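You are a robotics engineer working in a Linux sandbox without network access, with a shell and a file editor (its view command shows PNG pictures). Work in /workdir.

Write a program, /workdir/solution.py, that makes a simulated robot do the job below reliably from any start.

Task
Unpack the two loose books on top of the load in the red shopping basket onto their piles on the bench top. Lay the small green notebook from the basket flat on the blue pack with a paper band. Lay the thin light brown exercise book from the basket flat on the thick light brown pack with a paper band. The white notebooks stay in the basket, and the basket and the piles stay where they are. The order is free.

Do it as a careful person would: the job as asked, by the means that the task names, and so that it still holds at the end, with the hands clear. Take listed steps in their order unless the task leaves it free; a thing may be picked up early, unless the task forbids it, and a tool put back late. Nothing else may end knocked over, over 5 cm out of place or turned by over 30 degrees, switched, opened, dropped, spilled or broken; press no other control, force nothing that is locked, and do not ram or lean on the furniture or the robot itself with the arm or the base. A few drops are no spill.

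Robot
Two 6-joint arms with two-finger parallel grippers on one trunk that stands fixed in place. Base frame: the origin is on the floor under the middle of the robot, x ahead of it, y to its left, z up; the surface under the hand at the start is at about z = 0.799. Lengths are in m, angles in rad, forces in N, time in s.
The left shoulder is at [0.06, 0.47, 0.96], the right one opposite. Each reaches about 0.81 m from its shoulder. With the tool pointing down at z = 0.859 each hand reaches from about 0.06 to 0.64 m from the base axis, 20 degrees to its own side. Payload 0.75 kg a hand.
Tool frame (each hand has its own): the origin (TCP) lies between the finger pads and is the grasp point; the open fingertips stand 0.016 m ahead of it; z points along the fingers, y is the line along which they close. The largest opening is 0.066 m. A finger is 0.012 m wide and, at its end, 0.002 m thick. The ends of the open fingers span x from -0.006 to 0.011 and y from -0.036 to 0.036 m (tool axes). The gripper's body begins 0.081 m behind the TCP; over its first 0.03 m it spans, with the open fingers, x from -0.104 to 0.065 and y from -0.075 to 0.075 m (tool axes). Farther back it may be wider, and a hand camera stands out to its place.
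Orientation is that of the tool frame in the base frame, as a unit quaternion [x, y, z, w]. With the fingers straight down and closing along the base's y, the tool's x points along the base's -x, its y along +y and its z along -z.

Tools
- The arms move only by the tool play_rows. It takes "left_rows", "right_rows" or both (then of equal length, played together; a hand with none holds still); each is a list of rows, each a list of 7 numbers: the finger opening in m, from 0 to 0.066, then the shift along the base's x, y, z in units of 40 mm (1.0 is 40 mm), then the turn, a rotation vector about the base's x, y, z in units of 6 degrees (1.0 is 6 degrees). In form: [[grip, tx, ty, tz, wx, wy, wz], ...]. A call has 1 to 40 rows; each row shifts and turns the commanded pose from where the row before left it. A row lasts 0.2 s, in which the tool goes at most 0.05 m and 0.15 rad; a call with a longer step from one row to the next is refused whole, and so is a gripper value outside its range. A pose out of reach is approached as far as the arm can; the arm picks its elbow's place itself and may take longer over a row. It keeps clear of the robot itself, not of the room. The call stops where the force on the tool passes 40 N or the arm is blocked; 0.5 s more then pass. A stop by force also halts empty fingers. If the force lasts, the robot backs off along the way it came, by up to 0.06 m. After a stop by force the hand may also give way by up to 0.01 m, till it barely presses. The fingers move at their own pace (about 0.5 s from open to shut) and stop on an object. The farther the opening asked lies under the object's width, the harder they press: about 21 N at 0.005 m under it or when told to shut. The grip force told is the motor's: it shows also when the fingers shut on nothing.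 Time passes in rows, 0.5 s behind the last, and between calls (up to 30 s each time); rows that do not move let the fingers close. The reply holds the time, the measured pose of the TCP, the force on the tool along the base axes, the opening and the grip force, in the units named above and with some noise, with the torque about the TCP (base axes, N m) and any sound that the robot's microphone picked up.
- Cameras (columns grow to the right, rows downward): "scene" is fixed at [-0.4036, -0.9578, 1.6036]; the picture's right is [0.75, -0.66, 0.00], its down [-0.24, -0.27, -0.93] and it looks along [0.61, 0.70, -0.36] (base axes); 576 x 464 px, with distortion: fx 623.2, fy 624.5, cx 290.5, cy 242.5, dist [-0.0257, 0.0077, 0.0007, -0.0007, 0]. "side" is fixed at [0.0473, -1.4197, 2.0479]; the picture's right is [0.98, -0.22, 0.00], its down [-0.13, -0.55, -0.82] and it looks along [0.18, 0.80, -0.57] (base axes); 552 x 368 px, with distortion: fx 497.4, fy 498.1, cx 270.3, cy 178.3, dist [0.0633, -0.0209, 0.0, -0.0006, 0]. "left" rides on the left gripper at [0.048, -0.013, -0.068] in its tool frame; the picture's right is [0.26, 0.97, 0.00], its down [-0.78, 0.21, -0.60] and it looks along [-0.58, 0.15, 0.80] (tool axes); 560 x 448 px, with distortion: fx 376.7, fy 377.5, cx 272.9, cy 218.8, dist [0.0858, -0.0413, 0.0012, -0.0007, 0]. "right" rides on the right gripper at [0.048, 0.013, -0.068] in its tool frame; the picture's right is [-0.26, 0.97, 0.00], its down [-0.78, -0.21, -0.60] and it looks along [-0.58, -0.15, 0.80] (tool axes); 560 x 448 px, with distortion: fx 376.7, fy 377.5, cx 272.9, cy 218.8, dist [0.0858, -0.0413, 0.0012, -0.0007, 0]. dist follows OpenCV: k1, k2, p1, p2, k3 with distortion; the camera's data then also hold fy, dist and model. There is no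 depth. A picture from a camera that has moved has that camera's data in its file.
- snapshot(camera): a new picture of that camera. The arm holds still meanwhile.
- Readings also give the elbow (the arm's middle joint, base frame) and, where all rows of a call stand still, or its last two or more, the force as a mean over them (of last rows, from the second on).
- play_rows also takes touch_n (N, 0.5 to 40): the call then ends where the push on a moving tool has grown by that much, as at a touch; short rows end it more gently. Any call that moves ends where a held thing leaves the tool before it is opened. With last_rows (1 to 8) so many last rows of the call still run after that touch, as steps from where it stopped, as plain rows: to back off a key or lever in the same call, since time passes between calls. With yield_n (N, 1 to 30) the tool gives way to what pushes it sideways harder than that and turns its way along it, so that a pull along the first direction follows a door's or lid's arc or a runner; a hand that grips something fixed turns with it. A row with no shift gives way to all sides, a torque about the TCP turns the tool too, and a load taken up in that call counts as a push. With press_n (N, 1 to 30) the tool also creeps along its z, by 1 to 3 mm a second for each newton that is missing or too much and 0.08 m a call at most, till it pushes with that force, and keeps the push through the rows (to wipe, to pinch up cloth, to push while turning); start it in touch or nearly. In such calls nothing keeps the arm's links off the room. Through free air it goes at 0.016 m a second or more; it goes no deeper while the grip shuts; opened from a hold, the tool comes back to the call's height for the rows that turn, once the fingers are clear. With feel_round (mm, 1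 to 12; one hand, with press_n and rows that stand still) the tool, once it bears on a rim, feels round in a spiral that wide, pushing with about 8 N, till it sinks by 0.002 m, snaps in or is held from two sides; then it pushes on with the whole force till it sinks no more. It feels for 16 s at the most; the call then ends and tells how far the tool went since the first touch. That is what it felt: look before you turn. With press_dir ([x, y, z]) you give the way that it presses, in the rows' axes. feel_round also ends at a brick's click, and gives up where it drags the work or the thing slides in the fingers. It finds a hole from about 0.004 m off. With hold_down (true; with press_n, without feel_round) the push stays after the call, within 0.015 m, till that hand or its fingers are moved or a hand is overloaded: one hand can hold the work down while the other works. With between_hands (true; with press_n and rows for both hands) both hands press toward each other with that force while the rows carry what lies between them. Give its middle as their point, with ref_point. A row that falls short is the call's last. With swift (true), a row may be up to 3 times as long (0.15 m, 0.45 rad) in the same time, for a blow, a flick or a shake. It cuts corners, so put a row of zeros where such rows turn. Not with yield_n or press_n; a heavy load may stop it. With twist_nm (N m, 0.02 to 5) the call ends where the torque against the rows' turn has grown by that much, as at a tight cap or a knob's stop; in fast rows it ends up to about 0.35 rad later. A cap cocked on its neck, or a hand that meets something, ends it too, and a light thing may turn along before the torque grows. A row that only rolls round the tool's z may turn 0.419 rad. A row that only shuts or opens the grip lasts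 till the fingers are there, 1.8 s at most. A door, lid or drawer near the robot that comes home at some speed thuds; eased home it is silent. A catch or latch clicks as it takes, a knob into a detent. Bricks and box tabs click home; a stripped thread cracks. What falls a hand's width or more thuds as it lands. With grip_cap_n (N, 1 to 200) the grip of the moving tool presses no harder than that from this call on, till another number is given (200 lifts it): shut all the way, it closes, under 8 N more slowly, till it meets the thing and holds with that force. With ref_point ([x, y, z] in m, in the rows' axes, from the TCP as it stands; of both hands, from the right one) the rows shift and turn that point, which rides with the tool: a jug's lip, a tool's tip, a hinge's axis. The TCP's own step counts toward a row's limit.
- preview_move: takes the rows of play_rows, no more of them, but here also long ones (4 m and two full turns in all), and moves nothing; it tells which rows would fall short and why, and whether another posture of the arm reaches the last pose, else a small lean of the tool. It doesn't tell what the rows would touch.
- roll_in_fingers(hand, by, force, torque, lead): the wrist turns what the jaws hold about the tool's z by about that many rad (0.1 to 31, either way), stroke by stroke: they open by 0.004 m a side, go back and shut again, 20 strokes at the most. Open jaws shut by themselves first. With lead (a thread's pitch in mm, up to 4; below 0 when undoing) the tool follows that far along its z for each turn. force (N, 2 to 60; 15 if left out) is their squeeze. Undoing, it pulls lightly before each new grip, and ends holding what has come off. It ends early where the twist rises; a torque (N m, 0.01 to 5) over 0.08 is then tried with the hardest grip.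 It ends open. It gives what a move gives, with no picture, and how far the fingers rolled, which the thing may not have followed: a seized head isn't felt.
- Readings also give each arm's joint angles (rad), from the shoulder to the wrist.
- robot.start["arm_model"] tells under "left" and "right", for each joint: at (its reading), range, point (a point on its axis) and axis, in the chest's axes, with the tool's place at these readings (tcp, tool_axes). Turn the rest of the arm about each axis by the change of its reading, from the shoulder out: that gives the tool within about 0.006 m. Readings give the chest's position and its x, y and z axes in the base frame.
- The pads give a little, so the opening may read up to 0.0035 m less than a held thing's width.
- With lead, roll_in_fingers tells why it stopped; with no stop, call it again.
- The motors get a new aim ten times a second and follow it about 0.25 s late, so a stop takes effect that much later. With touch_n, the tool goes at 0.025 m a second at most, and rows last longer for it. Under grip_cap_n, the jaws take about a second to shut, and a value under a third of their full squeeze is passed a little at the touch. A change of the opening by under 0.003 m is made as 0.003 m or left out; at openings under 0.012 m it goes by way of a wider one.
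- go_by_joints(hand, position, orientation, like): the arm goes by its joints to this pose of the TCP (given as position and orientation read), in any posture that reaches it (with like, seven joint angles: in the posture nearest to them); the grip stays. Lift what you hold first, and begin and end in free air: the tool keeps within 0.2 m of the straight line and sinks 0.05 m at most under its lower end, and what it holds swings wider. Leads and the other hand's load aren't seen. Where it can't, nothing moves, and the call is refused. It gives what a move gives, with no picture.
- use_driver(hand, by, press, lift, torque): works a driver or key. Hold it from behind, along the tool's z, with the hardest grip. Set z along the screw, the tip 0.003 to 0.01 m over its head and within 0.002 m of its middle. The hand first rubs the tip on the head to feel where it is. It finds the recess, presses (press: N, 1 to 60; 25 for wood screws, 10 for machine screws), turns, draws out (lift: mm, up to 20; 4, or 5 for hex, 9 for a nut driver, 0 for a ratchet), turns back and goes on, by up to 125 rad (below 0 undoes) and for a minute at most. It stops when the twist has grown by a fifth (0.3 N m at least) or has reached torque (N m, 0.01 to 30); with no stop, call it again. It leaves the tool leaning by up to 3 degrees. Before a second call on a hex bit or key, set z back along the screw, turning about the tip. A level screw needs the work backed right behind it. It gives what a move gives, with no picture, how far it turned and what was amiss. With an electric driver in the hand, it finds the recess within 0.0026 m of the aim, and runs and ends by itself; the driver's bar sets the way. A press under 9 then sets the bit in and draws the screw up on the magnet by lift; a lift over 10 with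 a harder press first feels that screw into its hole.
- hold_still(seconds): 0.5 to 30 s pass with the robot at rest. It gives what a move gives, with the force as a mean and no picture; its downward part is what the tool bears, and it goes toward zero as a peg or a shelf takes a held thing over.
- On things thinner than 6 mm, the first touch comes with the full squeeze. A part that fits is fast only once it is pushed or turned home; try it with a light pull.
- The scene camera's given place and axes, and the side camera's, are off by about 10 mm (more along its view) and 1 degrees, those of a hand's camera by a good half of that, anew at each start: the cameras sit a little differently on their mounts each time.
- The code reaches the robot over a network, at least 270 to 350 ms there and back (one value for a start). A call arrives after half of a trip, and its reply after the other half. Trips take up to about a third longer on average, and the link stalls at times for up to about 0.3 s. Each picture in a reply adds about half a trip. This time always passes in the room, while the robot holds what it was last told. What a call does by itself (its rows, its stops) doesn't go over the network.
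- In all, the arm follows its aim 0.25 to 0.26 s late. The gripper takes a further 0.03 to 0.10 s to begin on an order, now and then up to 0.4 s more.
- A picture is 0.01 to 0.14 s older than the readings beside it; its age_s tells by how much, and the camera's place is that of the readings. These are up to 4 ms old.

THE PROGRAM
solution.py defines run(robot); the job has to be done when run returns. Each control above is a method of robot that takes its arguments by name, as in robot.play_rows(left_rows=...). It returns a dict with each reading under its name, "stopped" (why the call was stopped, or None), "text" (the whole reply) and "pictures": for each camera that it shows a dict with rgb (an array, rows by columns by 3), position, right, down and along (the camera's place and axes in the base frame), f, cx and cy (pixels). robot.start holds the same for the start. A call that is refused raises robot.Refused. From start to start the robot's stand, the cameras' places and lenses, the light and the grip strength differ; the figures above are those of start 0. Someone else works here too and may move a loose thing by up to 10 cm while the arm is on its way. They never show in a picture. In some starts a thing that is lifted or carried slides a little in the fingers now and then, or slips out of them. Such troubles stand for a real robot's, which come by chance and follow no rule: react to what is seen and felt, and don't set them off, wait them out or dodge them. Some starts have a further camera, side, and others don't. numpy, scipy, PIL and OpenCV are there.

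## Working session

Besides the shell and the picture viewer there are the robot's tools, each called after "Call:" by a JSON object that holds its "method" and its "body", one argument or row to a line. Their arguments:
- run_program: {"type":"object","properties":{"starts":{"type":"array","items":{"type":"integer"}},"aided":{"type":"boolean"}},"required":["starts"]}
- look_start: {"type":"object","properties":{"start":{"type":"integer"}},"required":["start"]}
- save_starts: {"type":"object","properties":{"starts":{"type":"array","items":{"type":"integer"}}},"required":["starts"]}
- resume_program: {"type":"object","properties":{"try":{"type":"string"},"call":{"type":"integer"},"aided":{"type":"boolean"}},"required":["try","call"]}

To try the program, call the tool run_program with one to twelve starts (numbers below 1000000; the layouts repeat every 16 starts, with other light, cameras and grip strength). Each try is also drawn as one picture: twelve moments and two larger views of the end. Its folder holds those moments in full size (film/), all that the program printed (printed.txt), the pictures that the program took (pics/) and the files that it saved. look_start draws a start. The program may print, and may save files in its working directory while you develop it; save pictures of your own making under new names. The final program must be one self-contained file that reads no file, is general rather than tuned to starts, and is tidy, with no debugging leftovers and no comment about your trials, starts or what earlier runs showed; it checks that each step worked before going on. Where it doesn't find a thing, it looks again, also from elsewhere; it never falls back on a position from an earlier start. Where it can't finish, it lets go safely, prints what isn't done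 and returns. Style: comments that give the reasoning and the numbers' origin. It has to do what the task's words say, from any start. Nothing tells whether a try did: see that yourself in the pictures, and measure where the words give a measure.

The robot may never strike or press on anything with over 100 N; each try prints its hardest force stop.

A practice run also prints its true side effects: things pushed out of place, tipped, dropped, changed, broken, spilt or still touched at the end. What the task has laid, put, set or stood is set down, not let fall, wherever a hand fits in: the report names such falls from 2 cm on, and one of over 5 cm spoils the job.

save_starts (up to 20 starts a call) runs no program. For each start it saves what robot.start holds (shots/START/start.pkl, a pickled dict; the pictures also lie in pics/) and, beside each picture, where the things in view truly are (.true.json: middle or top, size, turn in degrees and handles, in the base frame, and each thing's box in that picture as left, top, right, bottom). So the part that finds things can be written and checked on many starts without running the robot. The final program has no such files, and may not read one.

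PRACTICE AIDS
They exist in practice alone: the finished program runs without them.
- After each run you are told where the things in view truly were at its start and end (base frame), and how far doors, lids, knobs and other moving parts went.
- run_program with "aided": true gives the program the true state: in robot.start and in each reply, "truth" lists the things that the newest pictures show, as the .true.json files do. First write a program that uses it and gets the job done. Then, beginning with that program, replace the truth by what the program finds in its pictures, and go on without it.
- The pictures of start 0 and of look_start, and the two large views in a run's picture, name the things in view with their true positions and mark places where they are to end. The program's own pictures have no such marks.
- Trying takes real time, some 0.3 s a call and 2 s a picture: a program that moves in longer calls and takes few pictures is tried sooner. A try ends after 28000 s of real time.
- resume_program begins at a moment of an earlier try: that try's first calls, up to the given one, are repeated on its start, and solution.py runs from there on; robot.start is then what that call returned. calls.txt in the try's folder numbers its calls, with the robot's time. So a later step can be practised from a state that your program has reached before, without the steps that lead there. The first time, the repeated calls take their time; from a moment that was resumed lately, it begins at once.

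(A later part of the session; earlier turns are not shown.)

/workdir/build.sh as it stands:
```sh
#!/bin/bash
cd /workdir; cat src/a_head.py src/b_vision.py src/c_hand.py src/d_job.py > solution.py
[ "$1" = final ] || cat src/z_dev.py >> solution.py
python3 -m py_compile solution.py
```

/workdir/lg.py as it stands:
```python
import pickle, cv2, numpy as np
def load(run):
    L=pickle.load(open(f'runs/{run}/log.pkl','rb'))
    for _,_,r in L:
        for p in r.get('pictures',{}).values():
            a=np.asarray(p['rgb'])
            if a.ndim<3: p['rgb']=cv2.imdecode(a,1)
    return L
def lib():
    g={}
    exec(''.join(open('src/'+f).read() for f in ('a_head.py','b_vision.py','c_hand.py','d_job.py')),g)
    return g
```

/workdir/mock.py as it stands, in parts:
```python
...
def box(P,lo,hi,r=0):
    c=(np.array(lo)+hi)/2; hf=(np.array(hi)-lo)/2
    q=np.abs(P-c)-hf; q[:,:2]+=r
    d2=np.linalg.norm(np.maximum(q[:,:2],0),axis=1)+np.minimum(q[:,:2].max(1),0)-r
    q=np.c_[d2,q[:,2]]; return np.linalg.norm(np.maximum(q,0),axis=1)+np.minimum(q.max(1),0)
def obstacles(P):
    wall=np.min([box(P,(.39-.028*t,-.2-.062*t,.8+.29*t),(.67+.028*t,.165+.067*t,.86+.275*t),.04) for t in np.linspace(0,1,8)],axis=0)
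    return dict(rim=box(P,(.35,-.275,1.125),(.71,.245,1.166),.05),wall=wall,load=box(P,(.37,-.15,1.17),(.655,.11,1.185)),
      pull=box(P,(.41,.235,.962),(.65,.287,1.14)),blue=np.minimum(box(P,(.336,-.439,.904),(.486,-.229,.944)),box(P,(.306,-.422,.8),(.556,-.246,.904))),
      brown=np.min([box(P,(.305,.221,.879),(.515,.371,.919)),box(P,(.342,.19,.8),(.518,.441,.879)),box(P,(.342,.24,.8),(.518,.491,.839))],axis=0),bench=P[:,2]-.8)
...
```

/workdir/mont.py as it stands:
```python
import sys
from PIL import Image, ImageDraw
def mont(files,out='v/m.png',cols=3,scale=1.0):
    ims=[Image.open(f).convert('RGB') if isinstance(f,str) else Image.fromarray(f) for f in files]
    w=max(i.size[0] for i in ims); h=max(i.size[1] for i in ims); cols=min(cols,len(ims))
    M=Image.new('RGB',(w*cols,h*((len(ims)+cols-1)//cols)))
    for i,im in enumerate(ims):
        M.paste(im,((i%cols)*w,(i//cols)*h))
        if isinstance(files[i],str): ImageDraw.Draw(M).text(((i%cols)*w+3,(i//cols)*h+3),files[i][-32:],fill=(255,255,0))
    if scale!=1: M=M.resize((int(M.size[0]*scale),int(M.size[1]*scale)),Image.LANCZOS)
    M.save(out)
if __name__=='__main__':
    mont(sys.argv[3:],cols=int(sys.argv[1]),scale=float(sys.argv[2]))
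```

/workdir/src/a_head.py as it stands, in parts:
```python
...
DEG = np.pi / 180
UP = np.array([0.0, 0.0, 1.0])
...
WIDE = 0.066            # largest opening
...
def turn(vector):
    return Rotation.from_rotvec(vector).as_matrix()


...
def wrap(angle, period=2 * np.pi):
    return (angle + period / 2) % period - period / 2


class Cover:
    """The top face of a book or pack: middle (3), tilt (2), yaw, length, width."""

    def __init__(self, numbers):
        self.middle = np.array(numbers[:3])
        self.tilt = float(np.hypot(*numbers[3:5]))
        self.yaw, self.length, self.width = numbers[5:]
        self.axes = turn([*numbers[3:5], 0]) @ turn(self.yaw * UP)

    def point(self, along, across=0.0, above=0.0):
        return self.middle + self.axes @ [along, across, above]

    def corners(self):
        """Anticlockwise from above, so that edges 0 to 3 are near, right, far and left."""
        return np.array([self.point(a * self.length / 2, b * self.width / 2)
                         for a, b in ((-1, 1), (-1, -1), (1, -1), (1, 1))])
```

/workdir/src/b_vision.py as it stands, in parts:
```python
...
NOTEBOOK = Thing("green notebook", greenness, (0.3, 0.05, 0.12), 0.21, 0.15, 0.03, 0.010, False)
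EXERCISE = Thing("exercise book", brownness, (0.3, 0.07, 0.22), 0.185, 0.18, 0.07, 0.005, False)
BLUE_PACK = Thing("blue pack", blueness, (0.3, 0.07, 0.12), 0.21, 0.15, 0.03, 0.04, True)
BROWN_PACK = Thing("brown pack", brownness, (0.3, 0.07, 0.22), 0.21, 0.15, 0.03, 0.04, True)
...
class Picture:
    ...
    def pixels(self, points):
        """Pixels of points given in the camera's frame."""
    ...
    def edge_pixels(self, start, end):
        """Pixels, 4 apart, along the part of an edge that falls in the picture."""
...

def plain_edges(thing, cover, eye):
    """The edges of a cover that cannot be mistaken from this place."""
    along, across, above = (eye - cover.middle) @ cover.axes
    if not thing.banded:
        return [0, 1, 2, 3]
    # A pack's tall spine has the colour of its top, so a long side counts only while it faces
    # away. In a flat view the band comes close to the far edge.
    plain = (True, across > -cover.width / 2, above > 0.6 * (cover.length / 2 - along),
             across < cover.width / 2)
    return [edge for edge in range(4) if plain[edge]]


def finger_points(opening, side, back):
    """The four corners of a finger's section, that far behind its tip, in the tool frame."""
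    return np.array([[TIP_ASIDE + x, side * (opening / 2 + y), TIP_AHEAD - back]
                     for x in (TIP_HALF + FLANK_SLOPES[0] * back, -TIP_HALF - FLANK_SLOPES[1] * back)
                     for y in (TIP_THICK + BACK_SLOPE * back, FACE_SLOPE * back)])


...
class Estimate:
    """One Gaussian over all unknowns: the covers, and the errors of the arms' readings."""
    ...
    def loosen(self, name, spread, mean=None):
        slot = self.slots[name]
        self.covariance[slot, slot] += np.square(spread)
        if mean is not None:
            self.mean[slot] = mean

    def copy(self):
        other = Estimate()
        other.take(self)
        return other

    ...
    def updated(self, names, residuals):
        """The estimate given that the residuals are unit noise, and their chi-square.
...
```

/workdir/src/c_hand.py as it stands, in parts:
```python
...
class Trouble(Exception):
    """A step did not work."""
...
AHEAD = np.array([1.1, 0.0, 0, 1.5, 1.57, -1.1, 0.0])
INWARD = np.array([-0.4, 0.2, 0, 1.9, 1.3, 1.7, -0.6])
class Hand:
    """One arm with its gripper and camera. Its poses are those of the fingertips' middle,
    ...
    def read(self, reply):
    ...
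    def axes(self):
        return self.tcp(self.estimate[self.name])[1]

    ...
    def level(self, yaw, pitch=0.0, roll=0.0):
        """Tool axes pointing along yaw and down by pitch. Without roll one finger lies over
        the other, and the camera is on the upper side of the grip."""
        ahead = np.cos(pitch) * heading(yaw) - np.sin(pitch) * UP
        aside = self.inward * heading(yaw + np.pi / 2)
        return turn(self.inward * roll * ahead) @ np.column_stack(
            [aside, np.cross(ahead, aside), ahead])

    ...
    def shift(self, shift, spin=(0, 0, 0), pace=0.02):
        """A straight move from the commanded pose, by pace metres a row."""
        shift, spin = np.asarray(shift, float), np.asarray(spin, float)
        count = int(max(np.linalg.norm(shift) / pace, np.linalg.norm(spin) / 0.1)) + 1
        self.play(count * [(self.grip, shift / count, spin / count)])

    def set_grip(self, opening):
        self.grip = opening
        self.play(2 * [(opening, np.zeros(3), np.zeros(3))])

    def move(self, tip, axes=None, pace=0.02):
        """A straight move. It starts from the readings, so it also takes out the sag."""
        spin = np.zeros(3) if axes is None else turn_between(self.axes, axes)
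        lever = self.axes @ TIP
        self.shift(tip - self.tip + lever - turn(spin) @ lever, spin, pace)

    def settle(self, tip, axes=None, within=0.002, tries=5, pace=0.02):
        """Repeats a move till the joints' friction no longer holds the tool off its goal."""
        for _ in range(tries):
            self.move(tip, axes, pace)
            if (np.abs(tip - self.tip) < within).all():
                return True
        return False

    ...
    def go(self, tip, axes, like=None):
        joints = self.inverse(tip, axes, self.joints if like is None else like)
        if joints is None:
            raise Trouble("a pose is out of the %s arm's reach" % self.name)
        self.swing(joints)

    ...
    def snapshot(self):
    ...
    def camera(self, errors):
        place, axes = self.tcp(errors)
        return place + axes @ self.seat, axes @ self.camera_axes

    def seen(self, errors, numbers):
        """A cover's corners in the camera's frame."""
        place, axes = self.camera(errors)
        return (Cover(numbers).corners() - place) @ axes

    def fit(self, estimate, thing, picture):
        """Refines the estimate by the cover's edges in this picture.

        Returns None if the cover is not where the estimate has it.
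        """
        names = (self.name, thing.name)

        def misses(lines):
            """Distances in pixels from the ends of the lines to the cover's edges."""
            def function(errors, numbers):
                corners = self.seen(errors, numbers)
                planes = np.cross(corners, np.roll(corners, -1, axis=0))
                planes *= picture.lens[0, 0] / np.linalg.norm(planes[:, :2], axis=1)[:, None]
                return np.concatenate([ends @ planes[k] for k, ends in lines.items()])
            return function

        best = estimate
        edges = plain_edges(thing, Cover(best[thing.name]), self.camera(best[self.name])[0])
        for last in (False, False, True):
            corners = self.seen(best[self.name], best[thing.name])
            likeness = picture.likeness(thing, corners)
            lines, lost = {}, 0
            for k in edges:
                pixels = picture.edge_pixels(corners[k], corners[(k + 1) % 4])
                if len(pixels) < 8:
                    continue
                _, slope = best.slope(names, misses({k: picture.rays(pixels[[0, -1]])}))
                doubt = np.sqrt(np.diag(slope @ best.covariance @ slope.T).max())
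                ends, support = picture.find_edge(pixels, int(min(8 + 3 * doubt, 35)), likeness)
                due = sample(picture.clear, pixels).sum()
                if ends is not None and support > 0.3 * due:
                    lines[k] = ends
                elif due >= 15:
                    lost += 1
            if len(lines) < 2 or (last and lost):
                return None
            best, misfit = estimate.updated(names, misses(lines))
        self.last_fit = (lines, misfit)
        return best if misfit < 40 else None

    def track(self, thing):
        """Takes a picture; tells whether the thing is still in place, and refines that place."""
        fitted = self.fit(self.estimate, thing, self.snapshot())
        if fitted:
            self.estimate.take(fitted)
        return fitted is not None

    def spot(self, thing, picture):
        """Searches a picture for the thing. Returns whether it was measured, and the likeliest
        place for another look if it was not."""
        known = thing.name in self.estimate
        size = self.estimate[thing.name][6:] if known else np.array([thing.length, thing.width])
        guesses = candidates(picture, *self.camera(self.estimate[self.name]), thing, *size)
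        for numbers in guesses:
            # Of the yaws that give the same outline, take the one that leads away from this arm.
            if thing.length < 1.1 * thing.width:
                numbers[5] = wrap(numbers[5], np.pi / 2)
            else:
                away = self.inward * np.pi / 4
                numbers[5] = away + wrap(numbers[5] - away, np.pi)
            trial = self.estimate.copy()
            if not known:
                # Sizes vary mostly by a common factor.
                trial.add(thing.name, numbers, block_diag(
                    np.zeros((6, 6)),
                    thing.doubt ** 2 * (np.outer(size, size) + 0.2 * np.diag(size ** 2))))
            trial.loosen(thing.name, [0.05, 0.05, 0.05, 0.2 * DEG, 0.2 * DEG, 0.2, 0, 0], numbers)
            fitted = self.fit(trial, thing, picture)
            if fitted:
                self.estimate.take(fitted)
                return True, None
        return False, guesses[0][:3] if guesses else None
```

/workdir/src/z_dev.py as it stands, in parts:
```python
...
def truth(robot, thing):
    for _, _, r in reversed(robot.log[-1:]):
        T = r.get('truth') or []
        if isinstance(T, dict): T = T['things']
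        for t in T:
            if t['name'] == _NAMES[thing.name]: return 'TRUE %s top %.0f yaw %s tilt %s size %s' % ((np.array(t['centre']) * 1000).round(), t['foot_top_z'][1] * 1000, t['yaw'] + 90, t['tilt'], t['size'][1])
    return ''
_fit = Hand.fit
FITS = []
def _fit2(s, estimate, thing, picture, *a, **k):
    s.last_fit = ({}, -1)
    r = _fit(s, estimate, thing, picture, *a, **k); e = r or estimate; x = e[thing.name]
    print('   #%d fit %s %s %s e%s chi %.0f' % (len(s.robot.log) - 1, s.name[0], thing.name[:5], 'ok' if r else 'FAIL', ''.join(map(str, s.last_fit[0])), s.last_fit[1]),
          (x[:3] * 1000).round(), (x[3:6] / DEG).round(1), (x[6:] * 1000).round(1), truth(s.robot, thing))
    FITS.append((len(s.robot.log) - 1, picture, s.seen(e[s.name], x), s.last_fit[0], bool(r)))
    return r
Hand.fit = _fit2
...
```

```bash
cd /workdir && for s in 0 6; do echo == $s; cat runs/007_start$s/out.txt | sed ':a;N;$!ba;s/\n       TRUE/ T/g' | sed 's/z axis \[[^]]*\]//; s/  */ /g; s/ size.*//' | cut -c1-170; done
```

```text
== 0
 #3 fit r blue ok e012 chi 1 [ 407. -331. 938.] [-0. 0. 89.8] [209.9 150. ] TRUE [ 411. -334. 924.] top 944 yaw 90.0 tilt 0
 #5 fit r blue ok e0123 chi 1 [ 407. -332. 935.] [-0. 0. 90.2] [209. 149.2] TRUE [ 411. -334. 924.] top 944 yaw 90.0 tilt 0
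 #7 fit r blue ok e013 chi 2 [ 407. -331. 939.] [ 0. -0. 90.3] [209.4 148.5] TRUE [ 411. -334. 924.] top 944 yaw 90.0 tilt 0
 #12 fit r green ok e0123 chi 1 [ 434. -22. 1194.] [-0. 0. 0.2] [209.9 150.1] TRUE [ 442. -24. 1189.] top 1195 yaw 0.0 tilt 0
(True, None) [ 50.98 14.883 -72.718]
 #14 fit r green ok e0123 chi 1 [ 431. -21. 1197.] [-0. 0. 0.2] [206.3 147.6] TRUE [ 442. -24. 1189.] top 1195 yaw 0.0 tilt 0
 #16 fit r green ok e012 chi 1 [ 432. -20. 1196.] [-0. -0. 0.5] [207.4 148.4] TRUE [ 442. -24. 1189.] top 1195 yaw 0.0 tilt 0
 #19 fit r green ok e012 chi 0 [ 432. -20. 1196.] [-0. -0. 0.5] [207.9 148.8] TRUE [ 442. -24. 1189.] top 1195 yaw 0.0 tilt 0
shut right [ 356.7 -20.9 1193.8] open 0.0096 q [ 1.38 0.3 0. 1.39 1.54 -1.34 0.16] T [ 443. -24. 1191.] top 1198 yaw 0.0 tilt 1
up right [ 357.4 -18.5 1252.3] open 0.0096 q [ 1.38 0.3 0. 1.19 1.59 -1.34 -0.05] T [ 444. -21. 1249.] top 1257 yaw 0.0 tilt 2
hub right [ 280.6 -243.8 1252.5] open 0.0096 q [ 1.52 -0.57 0. 2.09 1.6 -1.37 -0.04] T [ 366. -237. 1247.] top 1258 yaw 7.0 tilt 3
 #34 refused it found no way there; nothing moved
mid right [ 393.6 -565.7 1091.9] open 0.0096 q [-0.83 0.29 0. 1.76 1.27 2.02 -0.48] T [ 425. -493. 1089.] top 1098 yaw 70.0 tilt 2
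low right [ 393.8 -566.8 965.7] open 0.0096 q [-0.83 0.54 0. 1.85 1.13 1.91 -0.86] T [ 425. -494. 964.] top 972 yaw 70.0 tilt 2
 right [ 403.9 -506.8 963.6] open 0.0096 q [-0.66 0.54 0. 1.86 1.13 1.9 -0.86]
over right [ 407. -445.6 965.4] open 0.0096 q [-0.48 0.54 0. 1.85 1.13 1.91 -0.86] T [ 411. -368. 963.] top 971 yaw 90.0 tilt 1
down right [ 407.2 -445.8 948.8] open 0.0096 q [-0.48 0.59 0. 1.85 1.12 1.9 -0.9 ] T [ 411. -368. 949.] top 954 yaw 90.0 tilt 0
open right [ 406.8 -446. 946.5] open 0.066 q [-0.48 0.59 0. 1.85 1.12 1.89 -0.91] T [ 411. -368. 949.] top 954 yaw 90.0 tilt 0
back right [ 405.3 -496.6 951.9] open 0.066 q [-0.59 0.63 0. 1.74 1.06 1.98 -0.88] T [ 411. -368. 949.] top 954 yaw 90.0 tilt 0
 #55 fit r green ok e0123 chi 1 [ 407. -369. 953.] [-0. -0. 90.6] [208.4 149.1] TRUE [ 411. -368. 949.] top 954 yaw 90.0 tilt 0
off [-0.002 0.037 -0. ]
above right [ 405.8 -385.5 965.2] open 0.0399 q [-0.26 0.16 0. 1.97 0.9 1.45 1. ] T [ 411. -368. 949.] top 954 yaw 90.0 tilt 0
press right [ 407.6 -384.6 957.3] open 0.0399 q [-0.26 0.18 0. 1.98 0.93 1.43 0.97] T [ 411. -368. 949.] top 954 yaw 90.0 tilt 0
dragged right [ 406.4 -348.4 957.1] open 0.0399 q [-0.18 0.17 0. 2.02 0.98 1.37 1. ] T [ 411. -368. 949.] top 954 yaw 90.0 tilt 0
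lifted right [ 402. -350.9 977.7] open 0.0399 q [-0.17 0.13 0. 1.98 0.94 1.42 1.1 ] T [ 411. -368. 949.] top 954 yaw 90.0 tilt 0
 #69 fit r green ok e0123 chi 0 [ 407. -369. 953.] [-0. -0. 90.6] [208.4 149.1] TRUE [ 411. -368. 949.] top 954 yaw 90.0 tilt 0
errors [-0.006 -0.072 -0.015 0.904 0.738 -1.756] [-0.729 -1.221 -2.217] [-0.661 -0.034 -0.406]
 #74 fit l brown ok e012 chi 1 [402. 306. 906.] [0. 0. 1.5] [209.8 149.9] TRUE [410. 296. 899.] top 919 yaw 0.0 tilt 0
 #76 fit l brown ok e0123 chi 20 [402. 319. 930.] [-0. -0. 3.2] [200.4 139. ] TRUE [410. 296. 899.] top 919 yaw 0.0 tilt 0
 #78 fit l brown ok e013 chi 7 [399. 313. 929.] [-0. -0. 2.] [199.2 138.7] TRUE [410. 296. 899.] top 919 yaw 0.0 tilt 0
 #82 fit l exerc ok e0123 chi 2 [ 474. -13. 1179.] [-0. 0.1 0.4] [182.3 179.9] TRUE [ 463. -23. 1182.] top 1185 yaw 0.0 tilt 0
(True, None) [ 44.657 -15.933 -62.802]
 #84 fit l exerc ok e0123 chi 1 [ 465. -11. 1188.] [-0. 0. 0.8] [176.3 172.6] TRUE [ 463. -23. 1182.] top 1185 yaw 0.0 tilt 0
 #86 fit l exerc ok e023 chi 1 [ 465. -12. 1188.] [-0. 0. 0.8] [176.1 173. ] TRUE [ 463. -23. 1182.] top 1185 yaw 0.0 tilt 0
 #89 fit l exerc ok e023 chi 1 [ 467. -12. 1188.] [-0. 0. 0.8] [177.2 174. ] TRUE [ 463. -23. 1182.] top 1185 yaw 0.0 tilt 0
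shut left [ 399. -14. 1189.6] open 0.0048 q [ 1.32 0.57 0. 0.97 1.62 -1.4 -0.06] T [ 463. -24. 1185.] top 1190 yaw 0.0 tilt 1
up left [ 400. -13.7 1249.3] open 0.0048 q [ 1.32 0.62 0. 0.66 1.67 -1.41 -0.31] T [ 464. -24. 1245.] top 1250 yaw 0.0 tilt 1
hub left [ 280.3 243.6 1252.5] open 0.0048 q [ 1.52 -0.57 0. 2.1 1.65 -1.36 -0.09] T [ 345. 218. 1249.] top 1257 yaw -13.0 tilt 3
mid left [ 332.1 394.7 1078.8] open 0.0048 q [ 1.14 -0.4 0. 2.6 1.62 -1.56 0.61] T [ 398. 411. 1076.] top 1081 yaw 21.0 tilt 2
low left [332.9 394.1 950.2] open 0.0048 q [ 1.14 0.18 0. 2.74 1.61 -1.56 1.32] T [398. 413. 947.] top 953 yaw 21.0 tilt 2
 left [314.4 349. 951.7] open 0.0048 q [ 1.31 0.18 0. 2.74 1.61 -1.57 1.32]
over left [290.2 305.1 952.1] open 0.0048 q [ 1.48 0.18 0. 2.74 1.6 -1.56 1.33] T [360. 301. 948.] top 954 yaw 1.0 tilt 1
down left [290.8 306.9 928.7] open 0.0048 q [ 1.48 0.3 0. 2.74 1.6 -1.56 1.44] T [360. 303. 925.] top 930 yaw 1.0 tilt 2
open left [290.9 306.2 928.7] open 0.066 q [ 1.48 0.3 0. 2.74 1.6 -1.56 1.44] T [360. 303. 922.] top 924 yaw 1.0 tilt 0
 #123 left hand out of reach, approached as far as the arm can: row 4 (row 4: the arm would meet the robot's body; short by 0.005 m and 0.0 rad)
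Traceback (most recent call last):
 File "solution.py", line 767, in run
 try: _run(L)
 ~~~~^^^
 File "solution.py", line 708, in run
 h.move(p.point(-p.length/2-.01-depth-.025,0,.01),pace=.01); peek(h,book,'back')
 ~~~~~~^^^^^^^^^^^^^^^^^^^^^^^^^^^^^^^^^^^^^^^^^^^^^^^^^^^^
 File "solution.py", line 510, in move
 self.shift(tip - self.tip + lever - turn(spin) @ lever, spin, pace)
 ~~~~~~~~~~^^^^^^^^^^^^^^^^^^^^^^^^^^^^^^^^^^^^^^^^^^^^^^^^^^^^^^^^^
 File "solution.py", line 500, in shift
 self.play(count * [(self.grip, shift / count, spin / count)])
 ~~~~~~~~~^^^^^^^^^^^^^^^^^^^^^^^^^^^^^^^^^^^^^^^^^^^^^^^^^^^^
 File "solution.py", line 494, in play
 raise Trouble("the %s arm fell short" % self.name)
<run_path>.Trouble: the left arm fell short
== 6
 #3 fit r blue ok e013 chi 0 [ 426. -278. 931.] [-0. -0. 89.4] [209.8 149.9] TRUE [ 440. -285. 920.] top 940 yaw 87.0 tilt 0
 #5 fit r blue ok e0123 chi 2 [ 441. -282. 935.] [-0. -0. 87.6] [207.8 148. ] TRUE [ 440. -285. 920.] top 940 yaw 87.0 tilt 0
 #7 fit r blue ok e013 chi 0 [ 442. -283. 936.] [ 0. -0. 87.3] [206.9 147.4] TRUE [ 440. -285. 920.] top 940 yaw 87.0 tilt 0
 #12 fit r green ok e0123 chi 1 [ 492. 26. 1190.] [ 0. 0. -2.6] [209.7 150.1] TRUE [ 488. 23. 1186.] top 1191 yaw -3.0 tilt 0
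(True, None) [ 42.65 12.971 -60.788]
 #14 fit r green ok e0123 chi 0 [ 491. 26. 1190.] [ 0. 0. -2.5] [209.2 149.8] TRUE [ 488. 23. 1186.] top 1191 yaw -3.0 tilt 0
 #16 fit r green ok e012 chi 0 [ 491. 26. 1190.] [ 0. 0. -2.5] [209. 149.5] TRUE [ 488. 23. 1186.] top 1191 yaw -3.0 tilt 0
 #19 fit r green ok e012 chi 0 [ 491. 26. 1190.] [ 0. 0. -2.5] [209. 149.5] TRUE [ 488. 23. 1186.] top 1191 yaw -3.0 tilt 0
shut right [ 414. 28.9 1187.4] open 0.0096 q [ 1.3 0.56 0. 0.97 1.57 -1.26 -0.05] T [ 488. 23. 1187.] top 1193 yaw -3.0 tilt 1
up right [ 415.7 34. 1243.9] open 0.0096 q [ 1.3 0.64 0. 0.64 1.66 -1.27 -0.32] T [ 490. 29. 1243.] top 1251 yaw -3.0 tilt 1
hub right [ 281.1 -243.6 1251.6] open 0.0096 q [ 1.52 -0.58 0. 2.1 1.6 -1.32 -0.08] T [ 353. -236. 1249.] top 1259 yaw 6.0 tilt 2
 #35 refused it found no way there; nothing moved
mid right [ 441. -512.6 1082.7] open 0.0096 q [-0.66 0.29 0. 1.78 1.37 1.92 -0.53] T [ 463. -443. 1084.] top 1093 yaw 69.0 tilt 2
low right [ 440.9 -511.5 958.6] open 0.0096 q [-0.66 0.55 0. 1.85 1.27 1.84 -0.89] T [ 462. -441. 960.] top 967 yaw 70.0 tilt 1
 right [ 443. -456.1 956.9] open 0.0096 q [-0.52 0.55 0. 1.86 1.28 1.84 -0.9 ]
over right [ 436.9 -395.2 957.4] open 0.0096 q [-0.35 0.56 0. 1.86 1.28 1.84 -0.9 ] T [ 436. -320. 960.] top 966 yaw 87.0 tilt 1
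down right [ 438.6 -395.2 942. ] open 0.0096 q [-0.35 0.6 0. 1.85 1.27 1.83 -0.94] T [ 438. -320. 945.] top 950 yaw 87.0 tilt 0
open right [ 438.9 -395.6 938.9] open 0.066 q [-0.35 0.61 0. 1.84 1.27 1.83 -0.94] T [ 438. -320. 945.] top 950 yaw 87.0 tilt 0
back right [ 435.3 -445.9 944.2] open 0.066 q [-0.47 0.63 0. 1.77 1.19 1.91 -0.92] T [ 438. -320. 945.] top 950 yaw 87.0 tilt 0
 #56 fit r green ok e0123 chi 1 [ 442. -318. 945.] [-0. 0. 87.4] [208.9 149.7] TRUE [ 438. -320. 945.] top 950 yaw 87.0 tilt 0
off [ 0.001 0.035 -0. ]
above right [ 440.1 -335.9 956.9] open 0.04 q [-0.12 0.2 0. 1.92 0.99 1.34 1.05] T [ 438. -320. 945.] top 950 yaw 87.0 tilt 0
press right [ 442.7 -334.1 950.6] open 0.04 q [-0.12 0.22 0. 1.93 1.02 1.32 1.01] T [ 438. -320. 945.] top 950 yaw 87.0 tilt 0
dragged right [ 445.3 -300.6 950.7] open 0.04 q [-0.03 0.22 0. 1.94 1.07 1.26 1.04] T [ 438. -320. 945.] top 950 yaw 87.0 tilt 0
lifted right [ 440.1 -302.7 966.3] open 0.04 q [-0.03 0.2 0. 1.91 1.02 1.31 1.14] T [ 438. -320. 945.] top 950 yaw 87.0 tilt 0
 #70 fit r green ok e0123 chi 0 [ 442. -318. 945.] [-0. 0. 87.4] [208.8 149.7] TRUE [ 438. -320. 945.] top 950 yaw 87.0 tilt 0
errors [ 0.002 0.129 0.146 0.584 -1.731 0.939] [-0.016 -0.222 -2.799] [-0.105 0.209 0.192]
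 #75 fit l brown ok e0123 chi 5 [471. 363. 899.] [ 0. 0. -1.1] [207.9 150.6] TRUE [472. 344. 895.] top 915 yaw -3.0 tilt 0
 #77 fit l brown ok e0123 chi 5 [470. 352. 913.] [ 0. -0. -2.5] [206.1 146.7] TRUE [472. 344. 895.] top 915 yaw -3.0 tilt 0
 #79 fit l brown FAIL e chi -1 [470. 352. 913.] [ 0. -0. -2.5] [206.1 146.7] TRUE [472. 344. 895.] top 915 yaw -3.0 tilt 0
 #83 fit l exerc ok e0123 chi 0 [ 519. 32. 1179.] [-0. -0. -2.4] [184.6 178.3] TRUE [ 508. 22. 1178.] top 1181 yaw -3.0 tilt 0
(True, None) [ 56.517 -12.353 -65.529]
 #85 fit l exerc ok e0123 chi 2 [ 510. 35. 1182.] [ 0. 0. -1.8] [177.4 173.7] TRUE [ 508. 22. 1178.] top 1181 yaw -3.0 tilt 0
 #87 fit l exerc ok e023 chi 1 [ 510. 35. 1181.] [ 0. -0. -1.8] [177.5 174. ] TRUE [ 508. 22. 1178.] top 1181 yaw -3.0 tilt 0
 #90 fit l exerc ok e023 chi 1 [ 511. 35. 1181.] [ 0. 0. -1.9] [178. 174.4] TRUE [ 508. 22. 1178.] top 1181 yaw -3.0 tilt 0
shut left [ 442.8 35.5 1182.3] open 0.0047 q [ 1.21 0.39 0. 1.28 1.6 -1.25 0.07] T [ 509. 21. 1182.] top 1186 yaw -3.0 tilt 1
up left [ 443.7 37.4 1242.5] open 0.0047 q [ 1.2 0.39 0. 1.08 1.66 -1.25 -0.14] T [ 509. 23. 1242.] top 1247 yaw -2.0 tilt 1
hub left [ 281.4 243.9 1251.8] open 0.0047 q [ 1.52 -0.57 0. 2.1 1.66 -1.36 -0.1 ] T [ 349. 219. 1249.] top 1257 yaw -14.0 tilt 2
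mid left [ 376.9 455.1 1064.8] open 0.0047 q [ 0.64 -0.52 0. 2.74 1.25 -1.12 0.71] T [ 449. 464. 1064.] top 1068 yaw 15.0 tilt 1
low left [374.9 456.6 933.2] open 0.0047 q [ 0.64 0.25 0. 2.87 1.04 -1.56 1.52] T [448. 467. 934.] top 938 yaw 15.0 tilt 1
 left [368.3 408.6 935.1] open 0.0047 q [ 0.8 0.26 0. 2.87 1.05 -1.58 1.52]
over left [356.5 361.4 933.9] open 0.0047 q [ 0.95 0.26 0. 2.86 1.05 -1.58 1.51] T [430. 352. 934.] top 939 yaw -2.0 tilt 1
down left [358.1 359.5 916.7] open 0.0047 q [ 0.94 0.39 0. 2.84 1.04 -1.64 1.61] T [432. 350. 918.] top 921 yaw -2.0 tilt 0
open left [358. 359.8 916.8] open 0.066 q [ 0.94 0.39 0. 2.84 1.04 -1.65 1.61] T [432. 350. 918.] top 921 yaw -2.0 tilt 0
back left [313.6 360.2 921.2] open 0.066 q [ 1.24 0.38 0. 2.91 1.34 -1.64 1.67] T [432. 350. 918.] top 921 yaw -2.0 tilt 0
 #121 fit l exerc FAIL e0123 chi 154 [425. 359. 919.] [ 0. 0. -1.5] [178. 174.4] TRUE [432. 350. 918.] top 921 yaw -2.0 tilt 0
off [ 0.045 -0.001 -0. ]
above left [417.3 357.8 933. ] open 0.04 q [ 0.53 -0.21 0. 2.55 1.41 -0.42 2.09] T [432. 350. 918.] top 921 yaw -2.0 tilt 0
press left [420.2 357. 924.9] open 0.04 q [ 0.53 -0.18 0. 2.57 1.24 -0.44 2.26] T [432. 350. 918.] top 921 yaw -2.0 tilt 0
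dragged left [463.3 360. 924.6] open 0.04 q [ 0.44 -0.06 0. 2.44 1.15 -0.39 2.29] T [432. 350. 918.] top 921 yaw -2.0 tilt 0
lifted left [459.6 363.4 940. ] open 0.04 q [ 0.44 -0.12 0. 2.4 1.59 -0.35 1.83] T [432. 350. 918.] top 921 yaw -2.0 tilt 0
 #135 fit l exerc FAIL e0123 chi 146 [425. 359. 919.] [ 0. 0. -1.5] [178. 174.4] TRUE [432. 350. 918.] top 921 yaw -2.0 tilt 0
errors [ 0.003 0.157 0.284 -3.707 0.614 1.687] [-0.873 0.019 -0.159] [-0.27 0.538 -0.578]
```

View /workdir/runs/007_start6/film.png

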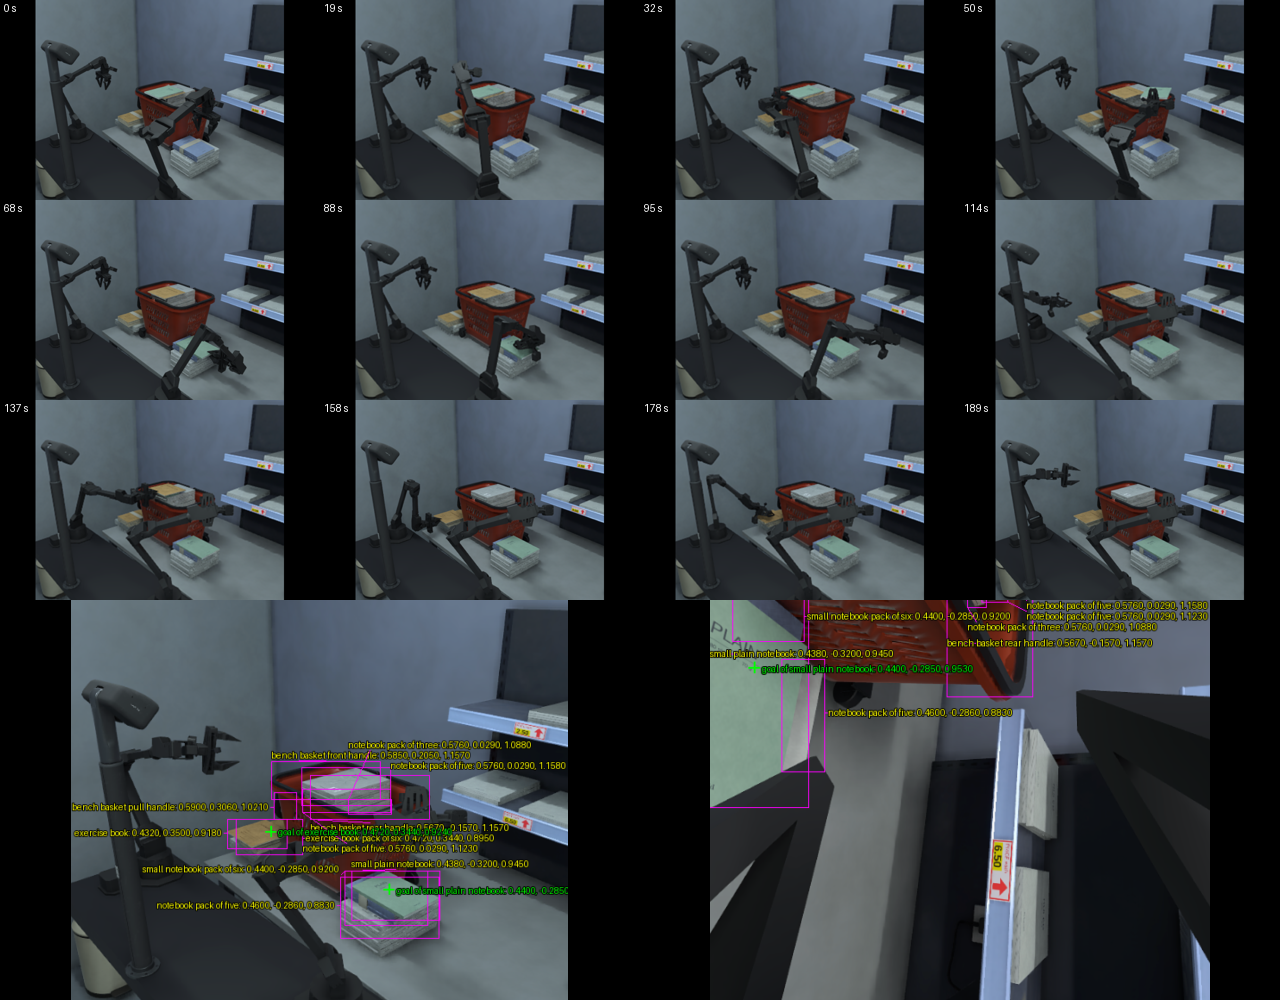

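```bash
cd /workdir && python3 - <<'EOF'
s=open('src/z_dev.py').read()
s=s.replace("""    FITS.append((len(s.robot.log) - 1, picture, s.seen(e[s.name], x), s.last_fit[0], bool(r)))
""","""    im = np.uint8(picture.rgb).copy(); C = s.seen(e[s.name], x)
    for k in range(4):
        for p in picture.edge_pixels(C[k], C[(k + 1) % 4]): cv2.circle(im, (int(round(p[0])), int(round(p[1]))), 0, (0, 0, 255), 1)
    for ends in s.last_fit[0].values():
        for p in picture.pixels(ends): cv2.circle(im, (int(round(p[0])), int(round(p[1]))), 3, (0, 255, 0) if r else (255, 0, 255), 1)
    cv2.imwrite('fit_%03d.png' % (len(s.robot.log) - 1), im[..., ::-1])
""").replace("FITS = []\n","")
open('src/z_dev.py','w').write(s)
EOF
cat > replay.py <<'EOF'
# replays a log against the current source (call order must match)
import sys,os; from lg import *
L=load(sys.argv[1]); g={}
exec(''.join(open('src/'+f).read() for f in ('a_head.py','b_vision.py','c_hand.py','d_job.py','z_dev.py')),g)
class Rb:
    class Refused(Exception): pass
    start=L[0][2]; i=0
    def __getattr__(s,n):
        def call(**kw):
            if n=='snapshot':
                s.i+=1
                while not (L[s.i][0]==n and L[s.i][1]==kw): s.i+=1
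            elif L[s.i+1][0]=='snapshot':
                j=s.i
                while L[j][0]=='snapshot': j-=1
                return dict(L[j][2])
            else: s.i+=1
            if 'refused' in L[s.i][2]: raise s.Refused(L[s.i][2]['refused'])
            return L[s.i][2]
        return call
os.system('rm -rf v/replay; mkdir -p v/replay'); os.chdir('v/replay'); g['run'](Rb())
EOF
python3 replay.py 007_start0; cp -r v/replay v/r0; python3 replay.py 007_start6; python3 mont.py 3 0.85 v/r0/fit_07[468].png v/replay/fit_07[79].png v/replay/fit_121.png
```

```text
CRASH
```

View /workdir/v/m.png

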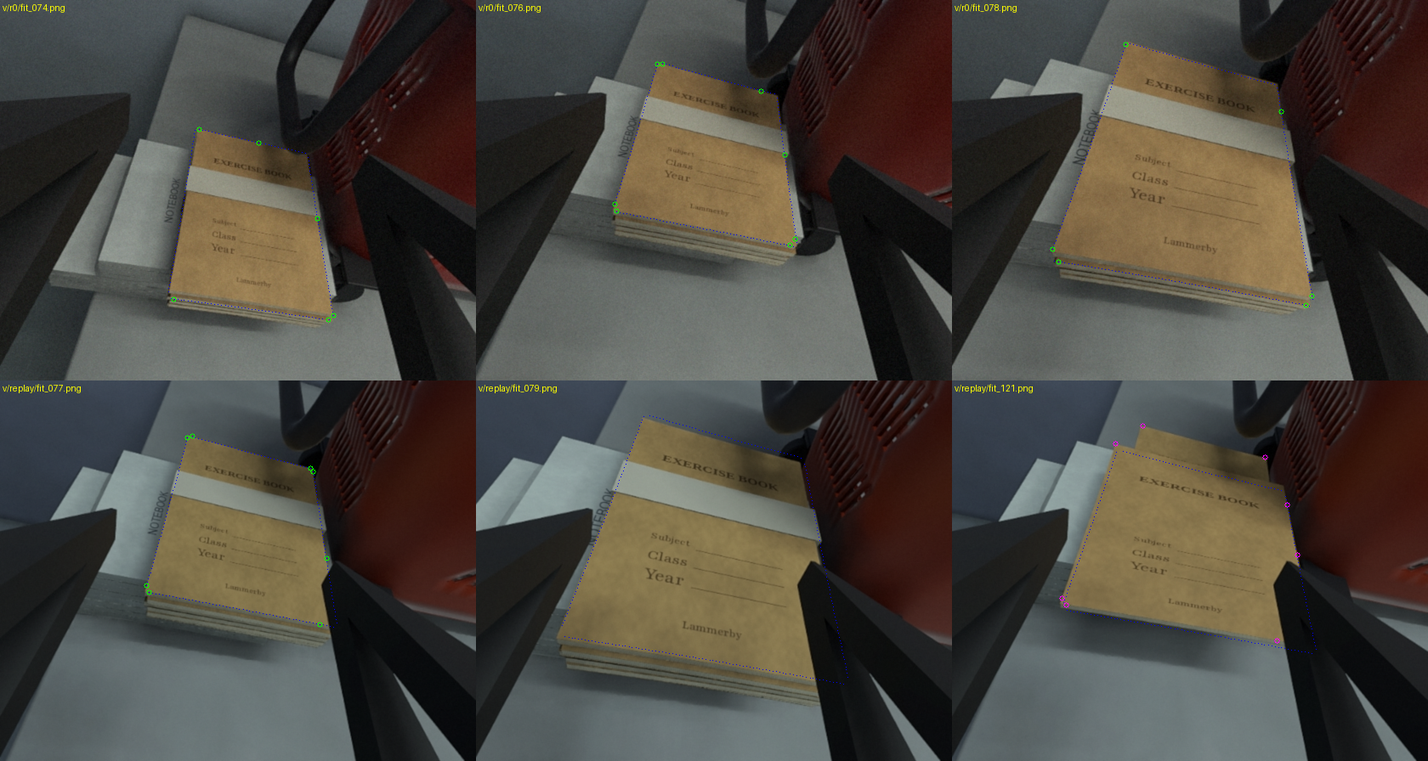

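```bash
cd /workdir && python3 - <<'EOF'
s=open('src/b_vision.py').read()
a=s.index("def plain_edges"); b=s.index("def finger_points(")
s=s[:a]+'''def plain_edges(thing, cover, eye):
    """The edges of a cover that cannot be mistaken from this place."""
    if not thing.banded:
        return [0, 1, 2, 3]
    along, across, above = (eye - cover.middle) @ cover.axes
    halves = np.tile([cover.length, cover.width], 2) / 2
    outside = np.array([-along, -across, along, across]) - halves
    # A pack's tall spine has the colour of its top, so a long side counts only while it faces
    # away. In a view flatter than 30 degrees the band comes close to the far end.
    return np.flatnonzero(np.where(halves < halves.max(), outside < 0, above > -0.6 * outside))


'''+s[b:]
open('src/b_vision.py','w').write(s)
s=open('src/c_hand.py').read()
s=s.replace("""        def misses(lines):
            \"\"\"Distances in pixels from the ends of the lines to the cover's edges.\"\"\"
""","""        eye, cover = self.camera(estimate[self.name])[0], Cover(estimate[thing.name])
        edges = plain_edges(thing, cover, eye)
        # An edge is found to about a pixel, but the books of a pack lie some 2 mm out of line.
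        ragged = 0.002 * thing.banded * picture.lens[0, 0] / np.linalg.norm(cover.middle - eye)

        def misses(lines, noise=1.0):
            \"\"\"Distances in pixels from the ends of the lines to the cover's edges.\"\"\"
""")
s=s.replace("""return np.concatenate([ends @ planes[k] for k, ends in lines.items()])""","""return np.concatenate([ends @ planes[k] for k, ends in lines.items()]) / noise""")
s=s.replace("""        edges = plain_edges(thing, Cover(best[thing.name]), self.camera(best[self.name])[0])
""","")
s=s.replace("estimate.updated(names, misses(lines))","estimate.updated(names, misses(lines, np.hypot(1, ragged)))")
s=s.replace("if len(lines) < 2 or (last and lost):","if len(lines) < 2 or (last and lost > thing.banded):")
s=s.replace("""        names = (self.name, thing.name)

""","""        names = (self.name, thing.name)
""")
s=s.replace("""            # Of the yaws that give the same outline, take the one that leads away from this arm.
""","").replace("""            else:
                away = self.inward * np.pi / 4
                numbers[5] = away + wrap(numbers[5] - away, np.pi)
""","")
open('src/c_hand.py','w').write(s)
s=open('src/a_head.py').read()
s=s.replace("""    def __init__(self, numbers):
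        self.middle""","""    def __init__(self, numbers, towards=None):
        \"\"\"With towards, the length is taken along the side that points most nearly that way.\"\"\"
        self.middle""")
s=s.replace("""        self.yaw, self.length, self.width = numbers[5:]
""","""        self.yaw, self.length, self.width = numbers[5:]
        quarters = 0 if towards is None else round((towards - self.yaw) / (np.pi / 2))
        self.yaw += quarters * np.pi / 2
        if quarters % 2:
            self.length, self.width = self.width, self.length
""")
open('src/a_head.py','w').write(s)
s=open('mock.py').read()
s=s.replace("(.39-.028*t,-.2-.062*t,.8+.29*t),(.67+.028*t,.165+.067*t,.86+.275*t)","(.39-.028*t,-.19-.072*t,.8+.29*t),(.67+.028*t,.154+.078*t,.86+.275*t)").replace("load=box(P,(.37,-.15,1.17),(.655,.11,1.185))","load=box(P,(.405,-.15,1.17),(.655,.11,1.179))")
open('mock.py','w').write(s)
EOF
cat > src/d_job.py <<'EOF'
def state(h,tag=''): print(tag,h.name,(h.tip*1000).round(1),'open',h.opening,end=' ')
def peek(h,book,tag):
    h.snapshot(); state(h,tag); print(truth(h.robot,book))
def run(robot):
    est=Estimate(); R=Hand(robot,'right',est); L=Hand(robot,'left',est)
    aim=np.array([.5,0,1.18])
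    for h,book,pack,depth,gap in ((R,NOTEBOOK,BLUE_PACK,.027,.005),(L,EXERCISE,BROWN_PACK,.021,.0035)):
        s=h.inward
        outer=lambda: h.go(np.array([.33,-s*.44,1.25]),h.level(s*50*DEG,20*DEG),INWARD)
        inner=lambda: h.go(np.array([.30,-s*.25,1.29]),h.level(s*10*DEG,10*DEG),AHEAD)
        P=lambda: Cover(est[pack.name],s*np.pi/2)
        outer()
        h.aim(np.array([.47,-s*.32,.93]),.36,s*70*DEG,30*DEG,90*DEG)
        ok,guess=h.spot(pack,h.snapshot())
        if not ok:
            h.aim(guess,.33,s*70*DEG,30*DEG,90*DEG); print(h.spot(pack,h.snapshot()))
        p=P(); h.aim(p.middle,.35,p.yaw-s*30*DEG,45*DEG,90*DEG); h.track(pack)
        p=P(); h.aim(p.middle,.33,p.yaw-s*10*DEG,15*DEG,90*DEG); h.track(pack)
        p=P(); h.aim(p.point(-.01),.24,p.yaw-s*10*DEG,0*DEG,90*DEG); h.track(pack)
        outer(); inner()
        h.aim(aim,.33,s*42*DEG,32*DEG,0,AHEAD)
        print(h.spot(book,h.snapshot()),h.seat*1000)
        c=Cover(est[book.name]); aim=c.middle
        h.aim(c.point(-.03),.23,c.yaw+s*33*DEG,25*DEG,0,AHEAD)
        h.track(book); c=Cover(est[book.name])
        yaw=c.yaw+s*5*DEG
        h.go(c.point(-c.length/2-.05,-s*.03,.04),h.level(yaw+s*8*DEG))
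        if not h.track(book): raise Trouble('moved')
        c=Cover(est[book.name])
        h.settle(c.point(-c.length/2-.03,-s*.004,.012),h.level(yaw),within=.004)
        if not h.track(book): raise Trouble('moved')
        c=Cover(est[book.name])
        h.grip=book.thick+.018
        up=-book.thick-gap+h.grip/2
        for d in (-.02,-.008,.008,depth):
            t=c.point(-c.length/2+d,0,up); h.settle(t,h.level(yaw),within=np.array([.002,.004,.0015]),pace=.008,tries=3)
        h.set_grip(0); h.held=(book,h.axes.T@(c.corners()-h.tip).T); peek(h,book,'shut')
        h.shift([0,0,.02],pace=.006); h.shift([0,0,.04],pace=.01); peek(h,book,'up')
        h.go(np.array([.28,-s*.25,1.26]),h.level(s*10*DEG),AHEAD); peek(h,book,'hub')
        h.go(np.array([.36,-s*.50,1.24]),h.level(s*60*DEG),INWARD)
        p=P()
        def out(angle,above):
            t=turn(-s*angle*UP)
            return h.shoulder+t@(p.point(-p.length/2-.012,0,above+book.thick/2)-h.shoulder), t@h.level(p.yaw+s*5*DEG)
        A=.14/np.linalg.norm((p.middle-h.shoulder)[:2])
        h.go(*out(A,.15)); peek(h,book,'mid')
        h.move(*out(A,.05)); h.settle(*out(A,.02),within=.003,pace=.01)
        h.settle(*out(A/2,.02),within=.003,pace=.01,tries=1)
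        h.settle(*out(0,.02),within=.003,pace=.01); peek(h,book,'over')
        h.settle(*out(0,-.002),within=.002,pace=.005,tries=2); peek(h,book,'down'); robot.snapshot(camera='scene')
        h.held=None
        h.set_grip(book.thick+.016)
        h.move(p.point(-p.length/2-.012-depth-.025,0,book.thick/2+.002),pace=.01); peek(h,book,'back')
        h.grip=WIDE; h.move(p.point(-p.length/2-.012-depth-.035,0,.12))
        x=est[book.name].copy(); x[:3]=p.point(-p.length/2-.012-depth+c.length/2,0,book.thick); x[5]=p.yaw
        est.loosen(book.name,[.008,.008,.003,.2*DEG,.2*DEG,3*DEG,0,0],x)
        for k in range(2):
            h.aim(p.point(-.03),.29,p.yaw-s*10*DEG,15*DEG,90*DEG); h.track(book)
            if k: break
            c=Cover(est[book.name]); p=P()
            ax=h.level(p.yaw,20*DEG,90*DEG)
            z=c.middle[2]-p.middle[2]-book.thick/2
            a=p.point((c.middle-p.middle)@p.axes[:,0]-c.length/2-.015,0,z)
            h.move(a+.04*UP,ax); h.settle(a,ax,within=.003); peek(h,book,'before')
            b=p.point(-max(c.length,p.length+.006)/2,0,z)
            h.settle(b,ax,within=.003,tries=2,pace=.006); peek(h,book,'pushed'); robot.snapshot(camera='scene')
            h.move(a+.005*UP,pace=.01); h.move(a+.1*UP)
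        outer()
        print('errors',est[h.name][:6]/DEG,est[h.name][6:9]*1000,est[h.name][9:]/DEG)
EOF
OMP_NUM_THREADS=1 python3 mock.py; bash build.sh; cat -n src/d_job.py | cut -c1-48 | sed -n '8,70p' | awk '{printf "%s|", $0} NR%4==0{print ""}' | tr -s ' '
```

```text
layout 0 [ 0.41 -0.33  0.92] 0 ("RuntimeError('row out of reach right [-0.6   0.49  0.    1.61  1.18  2.15 -0.65]')", [54])
layout 2 [ 0.47 -0.29  0.92] -7 ("RuntimeError('row out of reach left [-0.35  1.16  0.    0.77  1.35  2.09 -0.42]')", [53])
layout 5 [ 0.5  -0.32  0.92] 5 ("RuntimeError('row out of reach right [-0.44  0.84  0.    1.04  1.36  2.15 -0.38]')", [54])
layout 7 [ 0.43 -0.35  0.92] -2 ("RuntimeError('row out of reach right [-0.61  0.53  0.    1.54  1.21  2.14 -0.61]')", [54])
r (20, 10) wrist 0.08 big 3.0
r (36,) finger-rim 6(5)
r (37,) finger-rim 15(5)
r (38,) finger-rim 15(5) book-rim 29(7) book-load 16(7)
r (40,) tilt 5 wrist 0.10 big 3.2
r (47,) book-blue 26(12)
r (48,) book-blue 26(2)
r (49,) finger-blue 23(5) book-blue 26(2)
r (50,) finger-blue 12(0) book-blue 4(2)
r (52,) finger-blue 12(0)
r (53,) finger-blue 12(0)
r (66,) finger-blue 5(12)
r (67,) finger-blue 5(12)
l (20, 10) wrist 0.08 big 3.0
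l (30,) finger-rim 18(6)
l (36,) finger-rim 1(2) finger-wall 29(2) finger-load 22(6)
l (37,) finger-rim 5(6) finger-load 22(6)
l (38,) finger-rim 5(6) finger-load 22(6) book-rim 19(1) book-load 6(1)
l (40,) tilt 5 wrist 0.10 big 3.2
l (47,) book-brown 19(8)
l (48,) book-pull 24(2) book-brown 19(8)
l (49,) finger-brown 21(2) book-wall 17(2) book-pull 23(2) book-brown 19(8)
l (50,) finger-brown 10(2) book-wall 17(2) book-pull 23(2) book-brown -3(8)
l (52,) finger-brown 3(2) body-brown 28(2)
l (53,) finger-brown 3(13) body-brown 28(13)
l (54,) finger-brown 7(10)
l (66,) finger-brown 24(13)
l (67,) finger-brown 24(13)
 8	 s=h.inward| 9	 outer=lambda: h.go(np.array([.33,| 10	 inner=lambda: h.go(np.array([.30,| 11	 P=lambda: Cover(est[pack.name],s*|
 12	 outer()| 13	 h.aim(np.array([.47,-s*.32,.93]),| 14	 ok,guess=h.spot(pack,h.snapshot()| 15	 if not ok:|
 16	 h.aim(guess,.33,s*70*DEG,30*D| 17	 p=P(); h.aim(p.middle,.35,p.yaw-s| 18	 p=P(); h.aim(p.middle,.33,p.yaw-s| 19	 p=P(); h.aim(p.point(-.01),.24,p.|
 20	 outer(); inner()| 21	 h.aim(aim,.33,s*42*DEG,32*DEG,0,A| 22	 print(h.spot(book,h.snapshot()),h| 23	 c=Cover(est[book.name]); aim=c.mi|
 24	 h.aim(c.point(-.03),.23,c.yaw+s*3| 25	 h.track(book); c=Cover(est[book.n| 26	 yaw=c.yaw+s*5*DEG| 27	 h.go(c.point(-c.length/2-.05,-s*.|
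 28	 if not h.track(book): raise Troub| 29	 c=Cover(est[book.name])| 30	 h.settle(c.point(-c.length/2-.03,| 31	 if not h.track(book): raise Troub|
 32	 c=Cover(est[book.name])| 33	 h.grip=book.thick+.018| 34	 up=-book.thick-gap+h.grip/2| 35	 for d in (-.02,-.008,.008,depth):|
 36	 t=c.point(-c.length/2+d,0,up)| 37	 h.set_grip(0); h.held=(book,h.axe| 38	 h.shift([0,0,.02],pace=.006); h.s| 39	 h.go(np.array([.28,-s*.25,1.26]),|
 40	 h.go(np.array([.36,-s*.50,1.24]),| 41	 p=P()| 42	 def out(angle,above):| 43	 t=turn(-s*angle*UP)|
 44	 return h.shoulder+t@(p.point(| 45	 A=.14/np.linalg.norm((p.middle-h.| 46	 h.go(*out(A,.15)); peek(h,book,'m| 47	 h.move(*out(A,.05)); h.settle(*ou|
 48	 h.settle(*out(A/2,.02),within=.00| 49	 h.settle(*out(0,.02),within=.003,| 50	 h.settle(*out(0,-.002),within=.00| 51	 h.held=None|
 52	 h.set_grip(book.thick+.016)| 53	 h.move(p.point(-p.length/2-.012-d| 54	 h.grip=WIDE; h.move(p.point(-p.le| 55	 x=est[book.name].copy(); x[:3]=p.|
 56	 est.loosen(book.name,[.008,.008,.| 57	 for k in range(2):| 58	 h.aim(p.point(-.03),.29,p.yaw| 59	 if k: break|
 60	 c=Cover(est[book.name]); p=P(| 61	 ax=h.level(p.yaw,20*DEG,90*DE| 62	 z=c.middle[2]-p.middle[2]-boo| 63	 a=p.point((c.middle-p.middle)|
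 64	 h.move(a+.04*UP,ax); h.settle| 65	 b=p.point(-max(c.length,p.len| 66	 h.settle(b,ax,within=.003,tri| 67	 h.move(a+.005*UP,pace=.01); h|
 68	 outer()| 69	 print('errors',est[h.name][:6]/DE|
```

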